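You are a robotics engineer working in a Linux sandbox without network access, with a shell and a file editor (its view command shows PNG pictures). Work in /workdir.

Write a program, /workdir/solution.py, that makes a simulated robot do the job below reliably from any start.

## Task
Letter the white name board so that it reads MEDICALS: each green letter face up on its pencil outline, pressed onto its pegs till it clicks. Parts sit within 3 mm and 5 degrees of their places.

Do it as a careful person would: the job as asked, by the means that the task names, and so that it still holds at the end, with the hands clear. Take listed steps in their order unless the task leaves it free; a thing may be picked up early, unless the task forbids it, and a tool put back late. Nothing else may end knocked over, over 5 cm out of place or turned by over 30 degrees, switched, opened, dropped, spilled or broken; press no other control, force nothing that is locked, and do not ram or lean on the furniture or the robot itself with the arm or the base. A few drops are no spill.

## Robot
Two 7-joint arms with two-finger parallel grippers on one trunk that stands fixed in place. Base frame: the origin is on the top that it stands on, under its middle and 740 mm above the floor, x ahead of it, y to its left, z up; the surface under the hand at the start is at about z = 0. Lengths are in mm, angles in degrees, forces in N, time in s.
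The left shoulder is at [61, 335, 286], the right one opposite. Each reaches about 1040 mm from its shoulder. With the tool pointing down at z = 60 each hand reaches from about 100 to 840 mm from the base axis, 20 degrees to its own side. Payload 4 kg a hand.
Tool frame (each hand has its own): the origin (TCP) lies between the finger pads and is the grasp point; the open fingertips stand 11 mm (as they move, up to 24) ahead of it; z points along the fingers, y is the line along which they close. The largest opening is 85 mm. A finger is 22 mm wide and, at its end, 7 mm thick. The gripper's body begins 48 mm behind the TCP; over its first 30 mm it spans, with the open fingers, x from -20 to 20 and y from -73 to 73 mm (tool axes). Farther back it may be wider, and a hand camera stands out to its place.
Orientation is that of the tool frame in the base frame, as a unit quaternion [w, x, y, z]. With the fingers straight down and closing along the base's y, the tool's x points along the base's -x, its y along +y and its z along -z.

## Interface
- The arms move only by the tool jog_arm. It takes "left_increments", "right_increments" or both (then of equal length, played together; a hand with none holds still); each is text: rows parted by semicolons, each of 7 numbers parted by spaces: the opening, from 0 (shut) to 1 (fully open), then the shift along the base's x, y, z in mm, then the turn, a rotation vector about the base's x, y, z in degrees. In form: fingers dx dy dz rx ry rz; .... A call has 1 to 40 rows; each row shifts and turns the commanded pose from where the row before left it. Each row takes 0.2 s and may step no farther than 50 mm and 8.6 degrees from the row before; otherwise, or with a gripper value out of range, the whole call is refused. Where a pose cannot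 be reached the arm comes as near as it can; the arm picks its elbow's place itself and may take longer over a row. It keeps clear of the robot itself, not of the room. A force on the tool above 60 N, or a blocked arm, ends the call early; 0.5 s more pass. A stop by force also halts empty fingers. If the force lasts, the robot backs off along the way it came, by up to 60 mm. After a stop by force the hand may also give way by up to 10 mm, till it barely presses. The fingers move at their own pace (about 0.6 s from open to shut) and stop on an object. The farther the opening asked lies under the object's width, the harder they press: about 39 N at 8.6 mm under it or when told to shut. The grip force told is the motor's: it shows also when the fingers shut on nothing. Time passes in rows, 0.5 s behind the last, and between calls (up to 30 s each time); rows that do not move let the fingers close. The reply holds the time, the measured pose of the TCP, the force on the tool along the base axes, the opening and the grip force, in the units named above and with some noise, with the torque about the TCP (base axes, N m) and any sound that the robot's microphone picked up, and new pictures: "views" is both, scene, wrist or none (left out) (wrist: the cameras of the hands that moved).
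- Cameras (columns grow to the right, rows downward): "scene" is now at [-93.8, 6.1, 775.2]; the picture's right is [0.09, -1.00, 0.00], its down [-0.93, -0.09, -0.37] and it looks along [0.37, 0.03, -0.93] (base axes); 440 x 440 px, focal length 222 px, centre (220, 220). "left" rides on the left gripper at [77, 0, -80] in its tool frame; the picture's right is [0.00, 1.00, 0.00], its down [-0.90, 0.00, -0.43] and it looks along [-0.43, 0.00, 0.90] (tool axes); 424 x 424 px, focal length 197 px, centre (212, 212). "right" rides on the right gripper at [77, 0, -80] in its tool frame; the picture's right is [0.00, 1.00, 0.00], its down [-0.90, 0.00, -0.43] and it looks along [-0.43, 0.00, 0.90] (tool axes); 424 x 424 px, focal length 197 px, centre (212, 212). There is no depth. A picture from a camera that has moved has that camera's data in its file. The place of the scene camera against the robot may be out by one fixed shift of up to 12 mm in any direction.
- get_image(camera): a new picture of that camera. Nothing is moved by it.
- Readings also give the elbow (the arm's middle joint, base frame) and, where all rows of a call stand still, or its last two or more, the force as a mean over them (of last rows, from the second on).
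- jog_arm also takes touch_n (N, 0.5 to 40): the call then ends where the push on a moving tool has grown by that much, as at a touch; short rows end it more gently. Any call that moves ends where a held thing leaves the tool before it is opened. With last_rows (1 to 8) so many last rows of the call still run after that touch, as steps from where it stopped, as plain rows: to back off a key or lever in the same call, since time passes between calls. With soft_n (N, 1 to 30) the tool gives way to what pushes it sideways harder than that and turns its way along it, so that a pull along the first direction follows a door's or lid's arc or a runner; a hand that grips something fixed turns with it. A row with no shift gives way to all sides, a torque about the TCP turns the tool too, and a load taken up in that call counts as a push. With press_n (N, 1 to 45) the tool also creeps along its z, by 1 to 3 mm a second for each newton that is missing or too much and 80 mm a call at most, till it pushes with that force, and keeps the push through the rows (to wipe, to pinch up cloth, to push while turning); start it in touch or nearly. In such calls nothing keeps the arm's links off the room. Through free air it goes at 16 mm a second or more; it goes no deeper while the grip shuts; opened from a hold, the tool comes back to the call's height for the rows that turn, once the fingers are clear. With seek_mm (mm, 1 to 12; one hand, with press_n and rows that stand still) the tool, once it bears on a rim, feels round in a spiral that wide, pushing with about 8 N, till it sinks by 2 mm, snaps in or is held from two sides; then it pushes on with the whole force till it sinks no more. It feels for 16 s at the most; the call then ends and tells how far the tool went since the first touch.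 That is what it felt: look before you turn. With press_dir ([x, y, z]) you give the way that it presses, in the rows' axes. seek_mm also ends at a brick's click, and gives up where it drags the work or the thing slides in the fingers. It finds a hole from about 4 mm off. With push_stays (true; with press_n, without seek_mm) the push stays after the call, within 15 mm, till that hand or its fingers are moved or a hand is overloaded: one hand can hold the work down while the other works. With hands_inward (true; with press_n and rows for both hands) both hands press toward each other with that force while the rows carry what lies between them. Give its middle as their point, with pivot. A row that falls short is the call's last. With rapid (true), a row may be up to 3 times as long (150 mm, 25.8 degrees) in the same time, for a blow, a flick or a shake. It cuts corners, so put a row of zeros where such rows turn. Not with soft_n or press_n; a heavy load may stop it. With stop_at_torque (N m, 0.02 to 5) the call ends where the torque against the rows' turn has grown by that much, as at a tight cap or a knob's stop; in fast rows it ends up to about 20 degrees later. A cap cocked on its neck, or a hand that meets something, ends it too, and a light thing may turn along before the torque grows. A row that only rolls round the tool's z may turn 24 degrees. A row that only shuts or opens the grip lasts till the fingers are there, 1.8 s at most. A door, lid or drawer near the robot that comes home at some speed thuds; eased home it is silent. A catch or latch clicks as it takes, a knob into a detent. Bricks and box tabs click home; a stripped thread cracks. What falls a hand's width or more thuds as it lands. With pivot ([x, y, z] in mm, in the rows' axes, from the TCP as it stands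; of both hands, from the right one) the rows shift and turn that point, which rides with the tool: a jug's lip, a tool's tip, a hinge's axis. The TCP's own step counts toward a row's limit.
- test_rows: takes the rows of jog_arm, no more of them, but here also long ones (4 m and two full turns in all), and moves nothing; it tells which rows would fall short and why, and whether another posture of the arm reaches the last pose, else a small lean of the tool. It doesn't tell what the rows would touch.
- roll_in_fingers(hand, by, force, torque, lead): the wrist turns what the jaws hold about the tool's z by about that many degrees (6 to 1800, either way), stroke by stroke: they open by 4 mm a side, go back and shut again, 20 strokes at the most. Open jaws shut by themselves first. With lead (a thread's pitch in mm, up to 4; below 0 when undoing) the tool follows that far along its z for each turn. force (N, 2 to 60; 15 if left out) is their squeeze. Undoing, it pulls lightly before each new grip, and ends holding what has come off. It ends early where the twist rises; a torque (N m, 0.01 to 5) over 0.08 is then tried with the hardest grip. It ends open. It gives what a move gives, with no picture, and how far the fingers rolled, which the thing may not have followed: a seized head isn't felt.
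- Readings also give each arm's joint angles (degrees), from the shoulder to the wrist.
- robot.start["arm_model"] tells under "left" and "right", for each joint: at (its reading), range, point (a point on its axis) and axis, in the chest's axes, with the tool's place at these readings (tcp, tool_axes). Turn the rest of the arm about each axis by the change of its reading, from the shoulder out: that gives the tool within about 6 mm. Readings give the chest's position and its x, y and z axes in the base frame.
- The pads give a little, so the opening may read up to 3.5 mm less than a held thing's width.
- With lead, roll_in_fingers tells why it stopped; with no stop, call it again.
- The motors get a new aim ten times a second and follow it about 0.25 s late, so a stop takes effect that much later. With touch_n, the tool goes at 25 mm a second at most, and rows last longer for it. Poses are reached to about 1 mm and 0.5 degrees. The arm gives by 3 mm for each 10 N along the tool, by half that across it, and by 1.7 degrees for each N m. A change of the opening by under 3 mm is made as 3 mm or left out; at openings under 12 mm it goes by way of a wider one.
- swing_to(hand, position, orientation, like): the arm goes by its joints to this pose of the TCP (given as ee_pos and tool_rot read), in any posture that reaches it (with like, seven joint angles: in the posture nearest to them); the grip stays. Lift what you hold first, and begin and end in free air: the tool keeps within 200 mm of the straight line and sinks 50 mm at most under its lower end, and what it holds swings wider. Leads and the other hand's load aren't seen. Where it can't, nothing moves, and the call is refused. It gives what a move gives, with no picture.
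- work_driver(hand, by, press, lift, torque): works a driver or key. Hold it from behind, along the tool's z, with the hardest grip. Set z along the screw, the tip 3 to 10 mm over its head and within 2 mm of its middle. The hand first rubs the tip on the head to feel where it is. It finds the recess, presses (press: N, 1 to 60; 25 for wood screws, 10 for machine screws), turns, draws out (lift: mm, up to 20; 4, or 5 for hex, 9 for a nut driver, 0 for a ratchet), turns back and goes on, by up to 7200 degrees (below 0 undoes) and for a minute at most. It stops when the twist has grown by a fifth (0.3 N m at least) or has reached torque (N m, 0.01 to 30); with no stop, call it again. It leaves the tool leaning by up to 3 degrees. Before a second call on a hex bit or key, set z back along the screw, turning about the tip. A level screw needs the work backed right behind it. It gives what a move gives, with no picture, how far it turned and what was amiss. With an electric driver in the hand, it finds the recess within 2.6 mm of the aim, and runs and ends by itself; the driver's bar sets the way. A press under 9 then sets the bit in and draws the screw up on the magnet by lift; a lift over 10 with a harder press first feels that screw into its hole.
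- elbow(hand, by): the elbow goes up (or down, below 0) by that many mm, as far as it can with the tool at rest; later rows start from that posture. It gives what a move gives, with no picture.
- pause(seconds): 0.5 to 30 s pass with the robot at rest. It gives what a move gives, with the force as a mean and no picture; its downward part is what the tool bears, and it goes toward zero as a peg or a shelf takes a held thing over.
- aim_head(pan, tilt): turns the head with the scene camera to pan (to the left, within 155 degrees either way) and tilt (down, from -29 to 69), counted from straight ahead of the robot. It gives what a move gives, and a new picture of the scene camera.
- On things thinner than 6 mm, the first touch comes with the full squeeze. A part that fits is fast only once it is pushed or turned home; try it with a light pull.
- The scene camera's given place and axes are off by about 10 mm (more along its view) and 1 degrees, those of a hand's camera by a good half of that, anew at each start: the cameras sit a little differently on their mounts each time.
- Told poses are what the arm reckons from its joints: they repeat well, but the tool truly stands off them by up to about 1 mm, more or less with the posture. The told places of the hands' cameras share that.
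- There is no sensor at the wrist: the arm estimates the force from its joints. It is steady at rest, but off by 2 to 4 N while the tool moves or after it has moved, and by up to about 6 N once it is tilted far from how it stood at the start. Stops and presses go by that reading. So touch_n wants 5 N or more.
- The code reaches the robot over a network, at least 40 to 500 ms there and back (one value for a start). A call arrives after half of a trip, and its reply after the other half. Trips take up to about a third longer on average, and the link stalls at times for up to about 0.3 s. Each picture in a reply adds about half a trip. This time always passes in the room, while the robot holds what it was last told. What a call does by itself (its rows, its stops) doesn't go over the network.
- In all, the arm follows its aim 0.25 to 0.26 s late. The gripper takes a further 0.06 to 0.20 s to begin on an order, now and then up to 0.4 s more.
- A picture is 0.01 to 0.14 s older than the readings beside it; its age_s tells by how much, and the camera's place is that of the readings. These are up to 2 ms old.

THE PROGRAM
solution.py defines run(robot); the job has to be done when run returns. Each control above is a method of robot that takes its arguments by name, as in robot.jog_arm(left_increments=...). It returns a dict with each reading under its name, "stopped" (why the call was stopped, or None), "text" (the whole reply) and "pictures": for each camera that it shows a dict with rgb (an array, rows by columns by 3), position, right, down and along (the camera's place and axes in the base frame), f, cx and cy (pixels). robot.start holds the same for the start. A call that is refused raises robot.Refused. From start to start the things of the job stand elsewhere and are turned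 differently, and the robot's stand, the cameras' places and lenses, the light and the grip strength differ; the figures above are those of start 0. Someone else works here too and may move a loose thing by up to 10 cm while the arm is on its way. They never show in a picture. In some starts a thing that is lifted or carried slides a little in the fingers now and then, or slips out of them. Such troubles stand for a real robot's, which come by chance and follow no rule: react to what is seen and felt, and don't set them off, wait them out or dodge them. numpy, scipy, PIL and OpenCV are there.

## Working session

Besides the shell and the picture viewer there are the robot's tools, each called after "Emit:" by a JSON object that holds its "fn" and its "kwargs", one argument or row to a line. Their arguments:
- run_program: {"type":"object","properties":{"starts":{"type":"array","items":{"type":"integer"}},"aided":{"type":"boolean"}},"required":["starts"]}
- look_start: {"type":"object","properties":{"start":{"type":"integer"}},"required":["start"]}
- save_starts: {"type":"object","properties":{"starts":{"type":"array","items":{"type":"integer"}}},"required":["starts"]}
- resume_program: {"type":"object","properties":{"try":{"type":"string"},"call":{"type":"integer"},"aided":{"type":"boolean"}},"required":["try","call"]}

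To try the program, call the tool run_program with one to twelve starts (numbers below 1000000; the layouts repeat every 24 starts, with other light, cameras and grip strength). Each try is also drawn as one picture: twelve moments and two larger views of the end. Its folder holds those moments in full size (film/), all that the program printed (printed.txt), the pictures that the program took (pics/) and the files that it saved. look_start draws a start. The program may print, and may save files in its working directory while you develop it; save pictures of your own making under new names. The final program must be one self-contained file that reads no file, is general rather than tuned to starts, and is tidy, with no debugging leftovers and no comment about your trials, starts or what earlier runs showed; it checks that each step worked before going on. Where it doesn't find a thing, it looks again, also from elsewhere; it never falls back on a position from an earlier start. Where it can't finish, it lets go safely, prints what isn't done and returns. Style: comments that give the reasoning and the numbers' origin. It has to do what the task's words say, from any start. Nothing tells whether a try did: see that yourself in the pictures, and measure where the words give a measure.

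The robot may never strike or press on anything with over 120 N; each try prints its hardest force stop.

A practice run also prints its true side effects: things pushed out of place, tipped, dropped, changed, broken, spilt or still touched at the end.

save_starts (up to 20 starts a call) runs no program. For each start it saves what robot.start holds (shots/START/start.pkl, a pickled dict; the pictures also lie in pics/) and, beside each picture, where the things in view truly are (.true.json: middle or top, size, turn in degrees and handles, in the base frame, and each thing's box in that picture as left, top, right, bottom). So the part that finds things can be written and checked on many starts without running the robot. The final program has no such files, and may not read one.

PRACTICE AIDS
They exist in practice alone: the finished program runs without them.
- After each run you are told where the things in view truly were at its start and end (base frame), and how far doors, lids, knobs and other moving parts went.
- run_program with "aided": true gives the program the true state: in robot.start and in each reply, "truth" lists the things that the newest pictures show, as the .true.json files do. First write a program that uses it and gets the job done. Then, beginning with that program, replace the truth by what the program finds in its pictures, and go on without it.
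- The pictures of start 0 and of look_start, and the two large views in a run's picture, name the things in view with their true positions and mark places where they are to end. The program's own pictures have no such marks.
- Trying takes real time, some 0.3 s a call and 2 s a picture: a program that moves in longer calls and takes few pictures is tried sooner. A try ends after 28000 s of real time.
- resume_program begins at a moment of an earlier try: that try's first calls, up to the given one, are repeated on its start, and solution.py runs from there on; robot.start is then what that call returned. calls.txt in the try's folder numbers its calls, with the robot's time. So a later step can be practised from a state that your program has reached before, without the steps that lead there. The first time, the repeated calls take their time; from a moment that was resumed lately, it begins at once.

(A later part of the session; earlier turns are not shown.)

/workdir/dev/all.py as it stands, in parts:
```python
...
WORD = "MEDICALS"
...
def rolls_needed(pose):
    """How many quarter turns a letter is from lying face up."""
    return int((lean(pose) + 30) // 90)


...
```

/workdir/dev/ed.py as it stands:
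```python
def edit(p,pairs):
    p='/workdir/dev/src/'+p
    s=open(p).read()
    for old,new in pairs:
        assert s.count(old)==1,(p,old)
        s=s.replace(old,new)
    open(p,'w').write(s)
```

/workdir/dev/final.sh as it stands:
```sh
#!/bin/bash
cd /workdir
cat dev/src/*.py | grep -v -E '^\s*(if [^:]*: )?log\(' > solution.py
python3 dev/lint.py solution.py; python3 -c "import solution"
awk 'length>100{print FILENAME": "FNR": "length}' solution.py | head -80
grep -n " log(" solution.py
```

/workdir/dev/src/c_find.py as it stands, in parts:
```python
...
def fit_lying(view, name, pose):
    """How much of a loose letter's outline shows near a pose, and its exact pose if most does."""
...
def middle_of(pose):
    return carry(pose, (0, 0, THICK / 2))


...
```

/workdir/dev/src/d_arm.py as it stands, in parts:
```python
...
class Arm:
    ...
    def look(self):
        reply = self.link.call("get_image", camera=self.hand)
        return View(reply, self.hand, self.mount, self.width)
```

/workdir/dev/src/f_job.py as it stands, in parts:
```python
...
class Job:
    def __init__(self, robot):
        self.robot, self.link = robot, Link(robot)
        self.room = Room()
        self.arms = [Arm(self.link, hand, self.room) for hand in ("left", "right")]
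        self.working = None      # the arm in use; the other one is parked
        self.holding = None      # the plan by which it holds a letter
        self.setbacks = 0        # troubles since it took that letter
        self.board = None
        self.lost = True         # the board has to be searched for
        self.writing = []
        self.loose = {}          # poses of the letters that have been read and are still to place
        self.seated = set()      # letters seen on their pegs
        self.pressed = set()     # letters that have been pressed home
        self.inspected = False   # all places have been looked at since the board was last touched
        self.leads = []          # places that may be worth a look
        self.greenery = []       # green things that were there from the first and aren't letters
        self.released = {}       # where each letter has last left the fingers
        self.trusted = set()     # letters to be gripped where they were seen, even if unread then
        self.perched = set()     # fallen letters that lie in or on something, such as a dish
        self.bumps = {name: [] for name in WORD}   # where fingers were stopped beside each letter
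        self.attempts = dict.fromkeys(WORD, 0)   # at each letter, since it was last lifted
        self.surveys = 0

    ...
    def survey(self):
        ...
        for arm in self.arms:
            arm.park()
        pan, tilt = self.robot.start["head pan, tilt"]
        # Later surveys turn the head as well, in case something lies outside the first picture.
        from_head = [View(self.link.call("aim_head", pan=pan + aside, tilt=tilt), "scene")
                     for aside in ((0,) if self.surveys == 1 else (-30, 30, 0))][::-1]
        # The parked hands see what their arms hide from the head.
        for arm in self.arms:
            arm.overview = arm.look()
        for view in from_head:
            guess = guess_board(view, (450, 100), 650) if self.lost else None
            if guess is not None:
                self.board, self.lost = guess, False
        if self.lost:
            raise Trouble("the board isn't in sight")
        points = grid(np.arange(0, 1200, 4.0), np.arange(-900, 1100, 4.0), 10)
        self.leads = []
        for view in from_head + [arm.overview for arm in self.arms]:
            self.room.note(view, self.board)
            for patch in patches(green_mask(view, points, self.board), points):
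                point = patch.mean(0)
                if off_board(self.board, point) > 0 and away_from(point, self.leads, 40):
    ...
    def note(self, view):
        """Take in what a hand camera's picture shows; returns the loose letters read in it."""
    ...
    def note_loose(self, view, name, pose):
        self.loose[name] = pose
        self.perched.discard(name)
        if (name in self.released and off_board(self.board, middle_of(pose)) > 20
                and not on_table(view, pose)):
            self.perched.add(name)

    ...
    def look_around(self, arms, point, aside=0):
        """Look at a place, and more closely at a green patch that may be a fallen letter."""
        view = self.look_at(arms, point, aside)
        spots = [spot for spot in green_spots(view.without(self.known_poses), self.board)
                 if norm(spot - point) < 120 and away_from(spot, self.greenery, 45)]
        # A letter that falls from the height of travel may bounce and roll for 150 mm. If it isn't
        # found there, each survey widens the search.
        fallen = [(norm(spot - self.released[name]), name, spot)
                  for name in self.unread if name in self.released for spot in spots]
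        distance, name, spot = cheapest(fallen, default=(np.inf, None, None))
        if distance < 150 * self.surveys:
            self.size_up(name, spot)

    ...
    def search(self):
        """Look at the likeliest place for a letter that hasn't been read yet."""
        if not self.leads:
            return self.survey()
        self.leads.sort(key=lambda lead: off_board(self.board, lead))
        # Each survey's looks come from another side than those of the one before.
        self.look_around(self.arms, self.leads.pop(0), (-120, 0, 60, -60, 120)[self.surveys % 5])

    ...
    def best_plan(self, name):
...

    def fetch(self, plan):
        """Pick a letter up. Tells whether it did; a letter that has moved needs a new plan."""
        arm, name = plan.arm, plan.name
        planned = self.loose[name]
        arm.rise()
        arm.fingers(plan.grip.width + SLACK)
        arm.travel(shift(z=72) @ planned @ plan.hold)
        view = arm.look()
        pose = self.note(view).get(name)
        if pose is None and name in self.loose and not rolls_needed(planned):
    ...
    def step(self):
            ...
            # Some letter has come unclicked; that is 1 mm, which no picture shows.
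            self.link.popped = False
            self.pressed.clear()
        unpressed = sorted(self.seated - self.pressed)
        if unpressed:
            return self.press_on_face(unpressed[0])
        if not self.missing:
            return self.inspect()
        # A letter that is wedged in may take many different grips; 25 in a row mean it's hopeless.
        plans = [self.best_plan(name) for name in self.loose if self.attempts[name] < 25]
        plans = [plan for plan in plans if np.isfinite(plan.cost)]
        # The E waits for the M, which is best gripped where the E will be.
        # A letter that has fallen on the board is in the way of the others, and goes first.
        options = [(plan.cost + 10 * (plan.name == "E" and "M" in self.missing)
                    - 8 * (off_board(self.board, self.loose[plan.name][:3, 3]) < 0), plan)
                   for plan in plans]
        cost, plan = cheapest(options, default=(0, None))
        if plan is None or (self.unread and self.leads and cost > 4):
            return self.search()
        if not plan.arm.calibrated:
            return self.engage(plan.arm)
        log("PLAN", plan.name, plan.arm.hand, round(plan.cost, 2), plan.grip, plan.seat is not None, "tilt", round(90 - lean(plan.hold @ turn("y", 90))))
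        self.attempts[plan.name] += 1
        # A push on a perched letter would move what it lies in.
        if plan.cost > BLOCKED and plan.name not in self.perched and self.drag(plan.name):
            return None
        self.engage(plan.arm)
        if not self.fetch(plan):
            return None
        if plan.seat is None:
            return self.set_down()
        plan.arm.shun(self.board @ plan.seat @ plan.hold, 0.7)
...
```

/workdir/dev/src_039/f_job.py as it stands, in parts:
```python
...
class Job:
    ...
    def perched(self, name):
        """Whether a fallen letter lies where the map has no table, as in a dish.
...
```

View /workdir/dev/v.png

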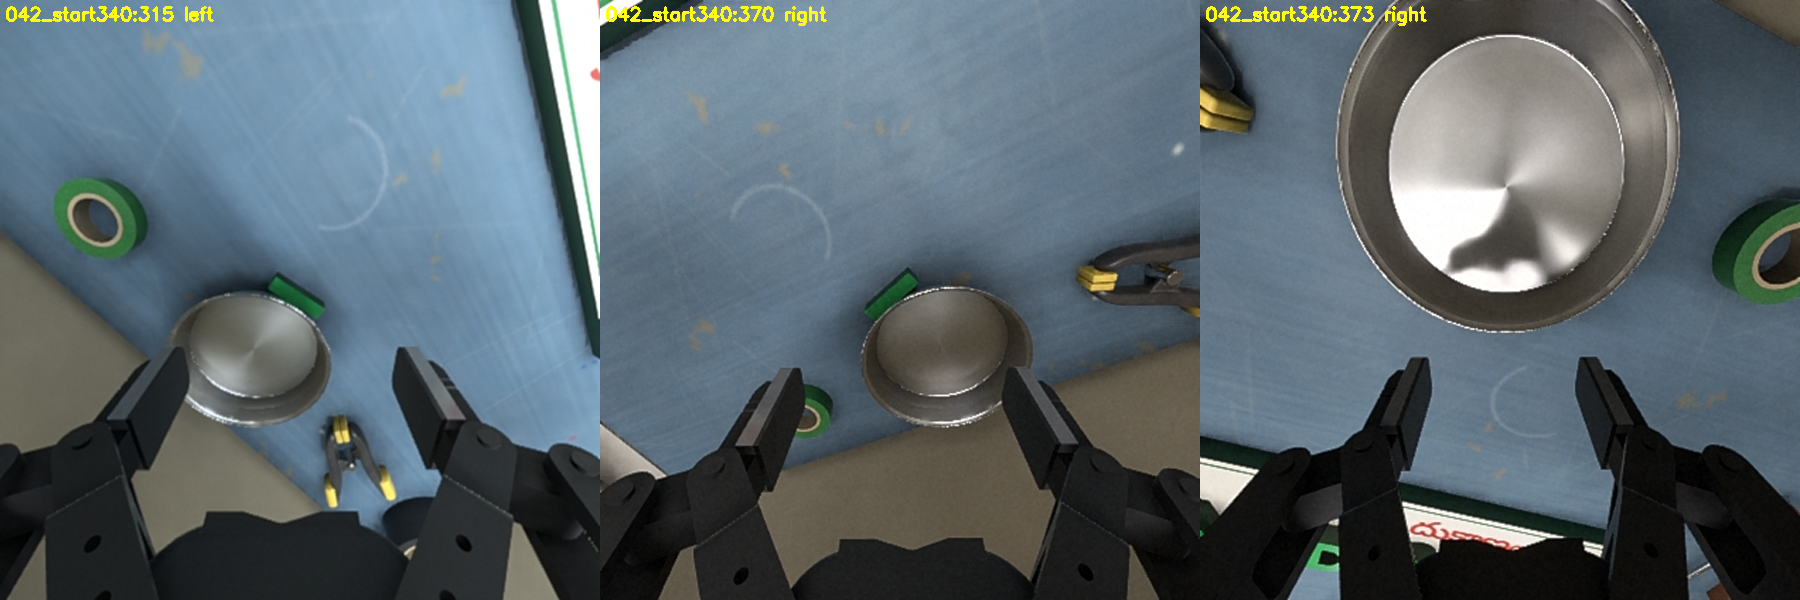

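```bash
cd /workdir; cp -r dev/src dev/src_042; python3 - <<'EOF'
exec(open('/workdir/dev/ed.py').read())
edit('f_job.py',[
("""        self.attempts = dict.fromkeys(WORD, 0)   # at each letter, since it was last lifted
""","""        self.attempts = []       # the places where the fingers have gone for a letter
"""),
("""        # A letter that falls from the height of travel may bounce and roll for 150 mm. If it isn't
        # found there, each survey widens the search.
""","""        # A letter that falls from the height of travel may bounce and roll for 150 mm. If it isn't
        # found there, the search goes twice as far; a green shape beyond that is some other thing.
"""),
("""        if distance < 150 * self.surveys:
""","""        if distance < 150 * min(self.surveys, 2):
"""),
("""        view = arm.look()
        pose = self.note(view).get(name)
        if pose is None and name in self.loose and not rolls_needed(planned):
""","""        view = arm.look()
        # At the slant of this grip, a letter that stands on its edge can look as if it lay flat.
        on_edge = name in self.trusted and name != "I" and rolls_needed(planned) == 1
        pose = None if on_edge else self.note(view).get(name)
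        if pose is None and name in self.loose and not rolls_needed(planned):
"""),
("""        self.perched.discard(name)
        self.attempts[name] = 0
""","""        self.perched.discard(name)
"""),
("""        # A letter that is wedged in may take many different grips; 25 in a row mean it's hopeless.
        plans = [self.best_plan(name) for name in self.loose if self.attempts[name] < 25]
""","""        # A letter that is wedged in may take many different grips; after 25 it's hopeless there.
        plans = [self.best_plan(name) for name, pose in self.loose.items()
                 if sum(norm(place - middle_of(pose)) < 30 for place in self.attempts) < 25]
"""),
("""        self.attempts[plan.name] += 1
""","""        self.attempts.append(middle_of(self.loose[plan.name]))
"""),
])
EOF
grep -n "attempts" dev/src/*.py dev/*.py; cat dev/res.sh; cat dev/src/d_arm.py
```

```text
dev/src/f_job.py:26:        self.attempts = []       # the places where the fingers have gone for a letter
dev/src/f_job.py:657:                 if sum(norm(place - middle_of(pose)) < 30 for place in self.attempts) < 25]
dev/src/f_job.py:670:        self.attempts.append(middle_of(self.loose[plan.name]))
dev/all.py:1309:        self.attempts = dict.fromkeys(WORD, 0)   # at each letter, since it was last lifted
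dev/all.py:1709:        self.attempts[name] = 0
dev/all.py:1938:        plans = [self.best_plan(name) for name in self.loose if self.attempts[name] < 25]
dev/all.py:1951:        self.attempts[plan.name] += 1
dev/final_prev.py:1263:        self.attempts = dict.fromkeys(WORD, 0)
dev/final_prev.py:1876:        # A letter takes one to three attempts, and a few more for each slip; 25 mean it's hopeless.
dev/final_prev.py:1877:        plans = [self.best_plan(name) for name in self.loose if self.attempts[name] < 25]
dev/final_prev.py:1889:        self.attempts[plan.name] += 1
#!/bin/bash
# res.sh RUN SEATED NAME RELX RELY ATX ATY
cd /workdir
python3 - <<P
import pickle
c=pickle.load(open('runs/$1/calls.pkl','rb')); pickle.dump(c[0][2],open('dev/first.pkl','wb'))
P
cat > dev/x7.py <<P
_survey = Job.survey
def survey(self):
    if self.surveys == 0:
        first = pickle.load(open('/workdir/dev/first.pkl', 'rb'))
        for camera in first['pictures']: self.room.note(View(first, camera), None)
        self.seated = set('$2'); self.pressed = set('$2')
    _survey(self)
    if self.surveys == 1:
        self.released['$3'] = np.array([$4, $5, 10.0])
        self.greenery = [g for g in self.greenery if norm(g - ($6, $7, 10)) > 50]
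Job.survey = survey
run = recorded(run)
P
dev/build.sh x7


# ---------------------------------------------------------------- the arms

class Trouble(Exception):
    """A step didn't work; the job lets go safely, looks again and plans anew."""


SHOULDER = np.array([60.0, 330.0, 286.0])   # the left one; the right arm is the mirror image
UPPER_ARM, FOREARM, HAND = 420.8, 314.4, 309.5   # from the arm model; HAND is wrist to TCP
EYE, SIGHT = np.array([77.0, 0, -80]), np.array([-0.43, 0, 0.903])   # hand camera, in tool axes
FULL_OPENING = 85.0
TRAVEL_HEIGHT = 95.0   # of the TCP: the fingertips and a held letter then clear 50 mm high things
DETOUR_HEIGHT = TRAVEL_HEIGHT + 60   # a swing sinks by 50 mm at most
WALL_MARGIN = 24.0   # a cell of the map, and what the hand may stand out of its model
# Balls that fill the hand, in tool axes with their radii: knuckles, camera, body and wrist.
BALLS = np.array([(0, 50, -58, 23), (0, -50, -58, 23), (75, 30, -90, 20), (75, -30, -90, 20),
                  (0, 0, -120, 42), (0, 0, -200, 46), (0, 0, -305, 50)], float)
# The two arms' feet and the mast, as upright columns: x, y, radius, height.
COLUMNS = np.array([(60, 330, 52, 350), (60, -330, 52, 350), (0, 0, 40, 800)], float)


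def ramp(value, fine, bad):
    """A cost that is 0 up to fine, 1 at bad, and grows on with the square."""
    return np.clip((value - fine) / (bad - fine), 0, None) ** 2


def tip_ahead(opening):
    """How far the fingertips stand ahead of the TCP: 24 mm when shut, 11 mm when fully open."""
    return 24 - 13 * (opening / FULL_OPENING) ** 2.8


class Link:
    """The calls to the robot, with a note of the sounds that their replies report."""

    def __init__(self, robot):
        self.robot = robot
        self.clicked = self.popped = False

    def call(self, control, **arguments):
        reply = getattr(self.robot, control)(**arguments)
        heard = str(reply.get("heard"))
        self.clicked |= "snap" in heard or "click" in heard
        self.popped |= "pop" in heard
        return reply


class Arm:
    def __init__(self, link, hand, room):
        self.link, self.hand, self.room = link, hand, room
        self.mirror = np.array([1.0, 1.0 if hand == "left" else -1.0, 1.0])
        self.shoulder = SHOULDER * self.mirror
        self.reply = link.robot.start
        # Each move ends about 0.4 mm off, anew, so steps are reckoned from the commanded pose.
        self.aimed = self.pose
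        self.opening = FULL_OPENING
        self.mount = None   # of its camera, till that is calibrated
        self.overview = None   # its picture from the parking place
        self.parked = False
        self.shunned = []   # poses at which something went wrong, each with a cost

    @property
    def pose(self):
        pose = shift(*self.reply[self.hand + "_ee_pos"])
        w, x, y, z = self.reply[self.hand + "_tool_rot"]
        pose[:3, :3] = Rotation.from_quat((x, y, z, w)).as_matrix()
        return pose

    @property
    def calibrated(self):
        return self.mount is not None

    @property
    def width(self):
        return self.reply[self.hand + "_grip_width"]

    @property
    def push(self):
        """The upward force on the tool."""
        return self.reply[self.hand + "_contact_force"][2]

    def forward(self, q):
        """The tool's pose at these joint angles."""
        flip = np.diag([*self.mirror, 1.0])
        return (flip @ shift(*SHOULDER) @ turn("z", -q[0]) @ turn("y", q[1]) @ shift(z=UPPER_ARM)
                @ turn("z", q[2]) @ turn("y", q[3]) @ shift(z=FOREARM) @ turn("z", q[4])
                @ turn("y", q[5]) @ shift(z=HAND) @ turn("z", q[6] + 180) @ flip)

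    def joints(self, pose):
        """The joint angles for a pose with the elbow straight up, or None if out of reach.

        An elbow over the line from shoulder to wrist stays away from the walls and the mast.
        """
        x_axis, _, z_axis, tcp = pose[:3].T * self.mirror
        wrist = tcp - HAND * z_axis - SHOULDER
        span = norm(wrist)
        if not UPPER_ARM - FOREARM < span < UPPER_ARM + FOREARM:
            return None
        excess = UPPER_ARM ** 2 - FOREARM ** 2
        at_shoulder = np.arccos((span ** 2 + excess) / (2 * UPPER_ARM * span))
        at_wrist = np.arccos((span ** 2 - excess) / (2 * FOREARM * span))
        q1 = -bearing(wrist)
        q2 = np.degrees(np.arccos(wrist[2] / span) - at_shoulder)
        q4 = np.degrees(at_shoulder + at_wrist)
        forearm = (turn("z", -q1) @ turn("y", q2 + q4))[:3, :3]
        q5 = bearing(z_axis @ forearm)
        q6 = np.degrees(np.arccos(np.clip(z_axis @ forearm[:, 2], -1, 1)))
        if abs(q5) > 100:
            q5, q6 = wrap(q5 + 180), -q6
        q7 = bearing(-x_axis @ forearm @ (turn("z", q5) @ turn("y", q6))[:3, :3])
        return np.array([q1, q2, 0.0, q4, q5, q6, q7])

    def crowding(self, pose):
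        """The cost of the hand's nearness to the robot's own parts and to things in the room."""
        centres, radii = carry(pose, BALLS[:, :3]), BALLS[:, 3]
        bottoms = centres[:, 2] - radii
        apart = norm(centres[:, None, :2] - COLUMNS[:, :2], axis=-1) - COLUMNS[:, 2]
        own = np.maximum(apart - radii[:, None], bottoms[:, None] - COLUMNS[:, 3]).min()
        if own < 5 or bottoms.min() < 10:
            return np.inf
        low = np.where(bottoms < 50, self.room.gap("low", centres) - radii, np.inf)
        # Nearing a wall costs more than any detour; but the map may err, so it isn't ruled out.
        return (ramp(own, 40, 10) + min(ramp(self.wall_gap(pose), WALL_MARGIN, 15), 30)
                + min(ramp(low.min(), 10, -15), 3))

    def wall_gap(self, pose):
        """How far the hand is from the nearest wall or tall thing."""
        centres, radii, gap = carry(pose, BALLS[:, :3]), BALLS[:, 3], self.room.gap
        under = centres[:, 2] - radii < 300   # the things on the table are lower than that
        return (np.where(under, gap("tall", centres), gap("edge", centres)) - radii).min()

    def off_wall(self, pose):
        """The pose moved 60 mm away from a wall, or None if there is no need or no way to."""
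        if self.wall_gap(pose) > WALL_MARGIN:
            return None
        poses = [shift(*carry(turn("z", angle), (60, 0, 0))) @ pose for angle in range(0, 360, 30)]
        poses = [other for other in poses if np.isfinite(self.strain(other))]
        return max(poses, key=self.wall_gap, default=None)

    def strain(self, pose):
        """How awkward a pose is for this arm: about 0 if easy, some units if tight, or infinite."""
        q = self.joints(pose)
        # The limits are 175 for the turning joints, 145 for the elbow and 117 for the wrist's bend.
        if q is None or not 14 < q[3] < 143 or (np.abs(q[[0, 5, 6]]) > (150, 112, 162)).any():
            return np.inf
        across = -pose[1, 3] * self.mirror[1]
        # A trace of 2.95 is a turn of 13 degrees between two poses.
        again = sum(cost for other, cost in self.shunned if norm((other - pose)[:2, 3]) < 30
                    and (other * pose)[:3, :3].sum() > 2.95)
        return (ramp(abs(q[6]), 60, 150) + ramp(q[3], 128, 141) + ramp(q[3], 45, 20)
                + ramp(abs(q[4]), 30, 90) + ramp(across, 0, 200) + self.crowding(pose) + again)

    def shun(self, pose, cost):
        """Make poses like this one dearer, so that the next attempt is apt to go another way."""
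        self.shunned.append((pose, cost))

    def jog(self, rows, **options):
        """Play rows of shifts and turns. Returns why the move was stopped, if it was."""
        text = ";".join(" ".join(f"{value:.3f}" for value in (self.opening / FULL_OPENING, *row))
                        for row in rows)
        self.reply = self.link.call("jog_arm", **{self.hand + "_increments": text}, **options)
        self.parked = False
        step = nudge(np.sum(rows, 0))
        self.aimed = self.aimed.copy()
        self.aimed[:3, :3] = step[:3, :3] @ self.aimed[:3, :3]
        self.aimed[:3, 3] += step[:3, 3]
        if self.reply["stopped"] or "press_n" in options:
            self.aimed = self.pose
        return self.reply["stopped"]

    def go(self, target, pace=25.0, **options):
        """Go straight to a pose, at pace mm a row."""
        step = step_between(self.aimed, target)
        count = int(np.clip(np.ceil(max(norm(step[:3]) / pace, norm(step[3:]) / 6)), 1, 39))
        return self.jog([step / count] * count + [np.zeros(6)], **options)

    def reach(self, target, pace=25.0, **options):
        stopped = self.go(target, pace, **options)
        missed = step_between(self.pose, target)
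        if stopped or norm(missed[:3]) > 4 or norm(missed[3:]) > 3:
            self.fall_short(target, 3)

    def feel_down(self, target):
        """Go down to a pose, or to 2 mm over a floor that lies higher than it was taken to."""
        if self.go(target, pace=2, touch_n=6):
            # A dish's floor is some 15 mm up. Over 20 mm, a finger stands on a rim or a letter.
            if self.pose[2, 3] > target[2, 3] + 20:
                self.fall_short(target, 3)
            self.go(shift(z=2) @ self.pose)

    def fall_short(self, target, cost):
        self.aimed = self.pose
        # A move also ends where a held letter slips out, which isn't the place's fault.
        if "left the tool" in str(self.reply["stopped"]):
            raise Trouble(f"the {self.hand} hand lost its letter")
        self.shun(target, cost)
        raise Trouble(f"the {self.hand} hand didn't get where it was sent")

    def rise(self, height=TRAVEL_HEIGHT):
        # A move ends early where a held letter slips out, so one may not do.
        for _ in range(3):
            if self.pose[2, 3] < height - 5:
                self.go(shift(z=height - self.pose[2, 3]) @ self.pose, pace=15)
                self.aimed = self.aimed if abs(self.pose[2, 3] - height) < 5 else self.pose

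    def fingers(self, opening):
        self.opening = float(np.clip(opening, 0, FULL_OPENING))
        self.jog(np.zeros((4, 6)))

    def press(self):
        """Push down till the click, then take the push off. Returns the force that it came to.

        A step adds about 5 N. Push fits take 30 N at most, and the last millimetre of the way; if
        the tool sinks farther, the letter slides in the fingers.
        """
        floor, hardest = self.pose[2, 3] - 2.5, 0
        for _ in range(12):
            if self.link.clicked or hardest > 36 or self.pose[2, 3] < floor:
                break
            self.jog([(0, 0, -1, 0, 0, 0)] * 2 + [np.zeros(6)] * 2)
            log("   press", round(self.pose[2, 3] - floor - 2.5, 1), self.reply[self.hand + "_contact_force"], self.link.clicked)
            hardest = max(hardest, self.push)
        self.go(self.pose, pace=5)
        return hardest

    def swing_cost(self, start, end):
        """The worst of a swing, in which all joints turn evenly from start to end."""
        poses = [self.forward(start + part * (end - start)) for part in np.linspace(0, 1, 9)]
        path = np.array([pose[:3, 3] for pose in poses])
        # The robot takes another way if the tool would sink by 50 mm or bow out by 200 mm.
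        floor = max(min(path[0, 2], path[-1, 2]) - 30, TRAVEL_HEIGHT - 10)
        bow = norm(path - np.linspace(path[0], path[-1], 9), axis=1).max()
        return (max(map(self.crowding, poses[1:-1])) + ramp(floor - path[1:-1, 2].min(), 0, 10)
                + ramp(bow, 150, 190))

    def swing(self, joints, target):
        """Go by the joints to a pose in free air. Tells whether the robot took the order."""
        try:
            self.reply = self.link.call(
                "swing_to", hand=self.hand, position=target[:3, 3].tolist(), like=joints.tolist(),
                orientation=np.roll(Rotation.from_matrix(target[:3, :3]).as_quat(), 1).tolist())
        except self.link.robot.Refused:
            return False
        self.parked, self.aimed = False, target
        return True

    def travel(self, target):
        """Go to a pose in free air. A swing can't stop at a touch, so none comes near a wall."""
        self.rise()
        start, end = self.off_wall(self.pose), self.off_wall(target)
        if start is not None or end is not None: log("off wall", start is not None, end is not None, round(self.wall_gap(self.pose)), round(self.wall_gap(target)))
        if start is not None:
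            self.go(start, pace=10)
        self.swing_round(target if end is None else end)
        if end is not None:
            self.reach(target, pace=5, touch_n=8)

    def swing_round(self, target, lifted=False):
        """Swing to a pose, by way of roomier postures if the direct path is tight or refused."""
        goal = self.joints(target)
        if goal is None:
            self.shun(target, 8)
            raise Trouble(f"the {self.hand} arm doesn't reach there")
        if lifted:
            self.rise(DETOUR_HEIGHT)
        for left in (3, 2, 1, 0):
            here = np.array(self.reply[self.hand + "_joint angles"])
            direct = self.swing_cost(here, goal)
            fine = max(self.crowding(self.pose), self.crowding(target)) + 0.3 + 2 * (not left)
            detour, stop = (0, None) if direct < fine else self.halfway(here, goal)
            if stop is not None: log("via", self.hand, round(direct, 2), round(detour, 2), round(fine, 2), stop - (here + goal) / 2)
            if min(direct, detour) > fine + 0.7 and not lifted:
                # Every way is tight or sags, so the swing is made higher up.
                self.swing_round(shift(z=max(DETOUR_HEIGHT - target[2, 3], 0)) @ target, True)
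                return self.reach(target)
            if direct < max(fine, detour + 0.2) and self.swing(goal, target):
                if self.reply["stopped"]:
                    break
                return
            if stop is None:
                stop = self.halfway(here, goal)[1]
            if not left or not self.swing(stop, self.forward(stop)) or self.reply["stopped"]:
                break
        self.fall_short(target, 8)

    def halfway(self, start, end):
        """The roomiest posture about halfway between two others, and the cost of going by it."""
        options = []
        for around, back, bend in itertools.product((0, -20, 20), (0, -6, -12, -24), (0, -20, 20)):
            # The wrist's bend makes up for shoulder and elbow, so that the hand keeps its lean.
            change = np.array((around, back, 0, bend, 0, -back - bend, 0))
            q = (start + end) / 2 + change
            if 10 < q[3] < 143 and abs(q[5]) < 112:
                cost = max(self.swing_cost(start, q), self.swing_cost(q, end),
                           self.crowding(self.forward(q)))
                options.append((cost + norm(change) / 150, q))
        return cheapest(options)

    def park(self):
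        """High up and straight ahead of the shoulder, or as near to that as is over the table.

        The tilt lets the camera see out to the table's far edge.
        """
        if not self.parked:
            poses = [shift(*self.shoulder[:2]) @ turn("z", around) @ shift(360, 0, 470)
                     @ pointing(0, 12) for around in sorted(range(-60, 61, 5), key=abs)]
            self.travel(max(poses, key=lambda pose: min(self.room.gap("edge", pose[:3, 3]), 130)))
            self.parked = True

    def look(self):
        reply = self.link.call("get_image", camera=self.hand)
        return View(reply, self.hand, self.mount, self.width)
```

```bash
cd /workdir; python3 - <<'EOF'
exec(open('/workdir/dev/ed.py').read())
edit('f_job.py',[
("""        view = arm.look()
        # At the slant of this grip, a letter that stands on its edge can look as if it lay flat.
        on_edge = name in self.trusted and name != "I" and rolls_needed(planned) == 1
        pose = None if on_edge else self.note(view).get(name)
        if pose is None and name in self.loose and not rolls_needed(planned):
            pose = fit_lying(view, name, planned)[1]
        if pose is None and name in self.loose and name in self.trusted:
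            pose = planned
        self.trusted.discard(name)
""","""        pose = self.read_again(arm, name)
        self.trusted.discard(name)
"""),
("""    def fetch(self, plan):
""","""    def read_again(self, arm, name):
        \"\"\"A loose letter's pose as the hand sees it from just above, or None if it doesn't.\"\"\"
        former, trusted = self.loose[name], name in self.trusted
        # At the slant of its grip, a letter that stands on its edge could pass for a flat one.
        if trusted and name != "I" and rolls_needed(former) == 1:
            return former
        view = arm.look()
        pose = self.note(view).get(name)
        if pose is not None or name not in self.loose:
            return pose
        if not rolls_needed(former):
            pose = fit_lying(view, name, former)[1]
        return former if pose is None and trusted else pose

    def fetch(self, plan):
"""),
])
EOF
dev/final.sh; dev/build.sh; cat dev/x5.py; cat dev/x6.py; grep -c "off wall" runs/042_*/printed.txt runs/040_*/printed.txt | tr '\n' ' '
```

```text
run = recorded(run)
class Dropper:
    def __init__(s, robot):
        s._r = robot; s.start = robot.start; s.Refused = robot.Refused; s.last = robot.start; s.left = 6
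        s.rng = np.random.default_rng(int(abs(robot.start['left_ee_pos'][0]) * 10 + robot.start['pictures']['scene']['rgb'].sum()))
    def __getattr__(s, name):
        def call(**kw):
            h = kw.get('hand')
            if name == 'swing_to' and s.left and 8 < s.last[h + '_grip_width'] < 70 and s.last[h + '_finger_force'] > 8 and s.rng.random() < 0.4:
                f = min(1.0, s.rng.uniform(0.4, 1.15))
                q = np.array(s.last[h + '_joint angles']); q = q + f * (np.array(kw['like']) - q)
                P = Arm(Link(s), h, None).forward(q)
                try:
                    r = s._r.swing_to(hand=h, position=P[:3, 3].tolist(), like=q.tolist(), orientation=np.roll(Rotation.from_matrix(P[:3, :3]).as_quat(), 1).tolist())
                except s._r.Refused:
                    r = None
                if r is not None:
                    s.left -= 1
                    w = (r[h + '_grip_width'] + 8) / 85; d = s.rng.normal(size=2) * 5
                    s._r.jog_arm(**{h + '_increments': ';'.join(['%.3f %.2f %.2f 0 0 0 0' % (w, *d)] * 3)})
                    r = dict(s._r.jog_arm(**{h + '_increments': ';'.join(['0 0 0 0 0 0 0'] * 4)}))
                    r['stopped'] = 'DROPPED: the held thing left the tool'
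                    print('   DROP at', r[h + '_ee_pos'])
                    s.last = r
                    return r
            r = getattr(s._r, name)(**kw)
            if 'left_grip_width' in r: s.last = r
            return r
        return call
_run = recorded(run)
def run(robot): _run(Dropper(robot))
runs/042_start336/printed.txt:0 runs/042_start337/printed.txt:0 runs/042_start338/printed.txt:0 runs/042_start339/printed.txt:0 runs/042_start340/printed.txt:0 runs/042_start341/printed.txt:0 runs/042_start342/printed.txt:0 runs/042_start343/printed.txt:0 runs/042_start344/printed.txt:0 runs/042_start345/printed.txt:0 runs/042_start346/printed.txt:0 runs/042_start347/printed.txt:0 runs/040_start324/printed.txt:0 runs/040_start325/printed.txt:0 runs/040_start326/printed.txt:0 runs/040_start327/printed.txt:0 runs/040_start328/printed.txt:0 runs/040_start329/printed.txt:0 runs/040_start330/printed.txt:0 runs/040_start331/printed.txt:0 runs/040_start332/printed.txt:0 runs/040_start333/printed.txt:0 runs/040_start334/printed.txt:0 runs/040_start335/printed.txt:0 
```

```bash
cd /workdir; cat dev/pr.sh; for r in runs/042_start3*; do echo -n "$(dev/pr.sh $(basename $r) 100 | grep -c 'off wall') "; done; echo; tail -3 solution.py
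```

```text
#!/bin/bash
F=runs/$1/log.txt; [ -f $F ] || F=runs/$1/printed.txt
grep -v "^   #[0-9]* [a-z_]* {'hardest press[^,]*, trunk[^,]*}$" $F | grep -v "   press\|\] board\|read {}" | sed "s/; the commanded pose.*//" | cut -c1-${2:-190}
0 0 4 0 4 0 3 1 2 1 0 0 
            pickle.dump(REC.calls, open('calls.pkl', 'wb'))
    return run
run = recorded(run)
```

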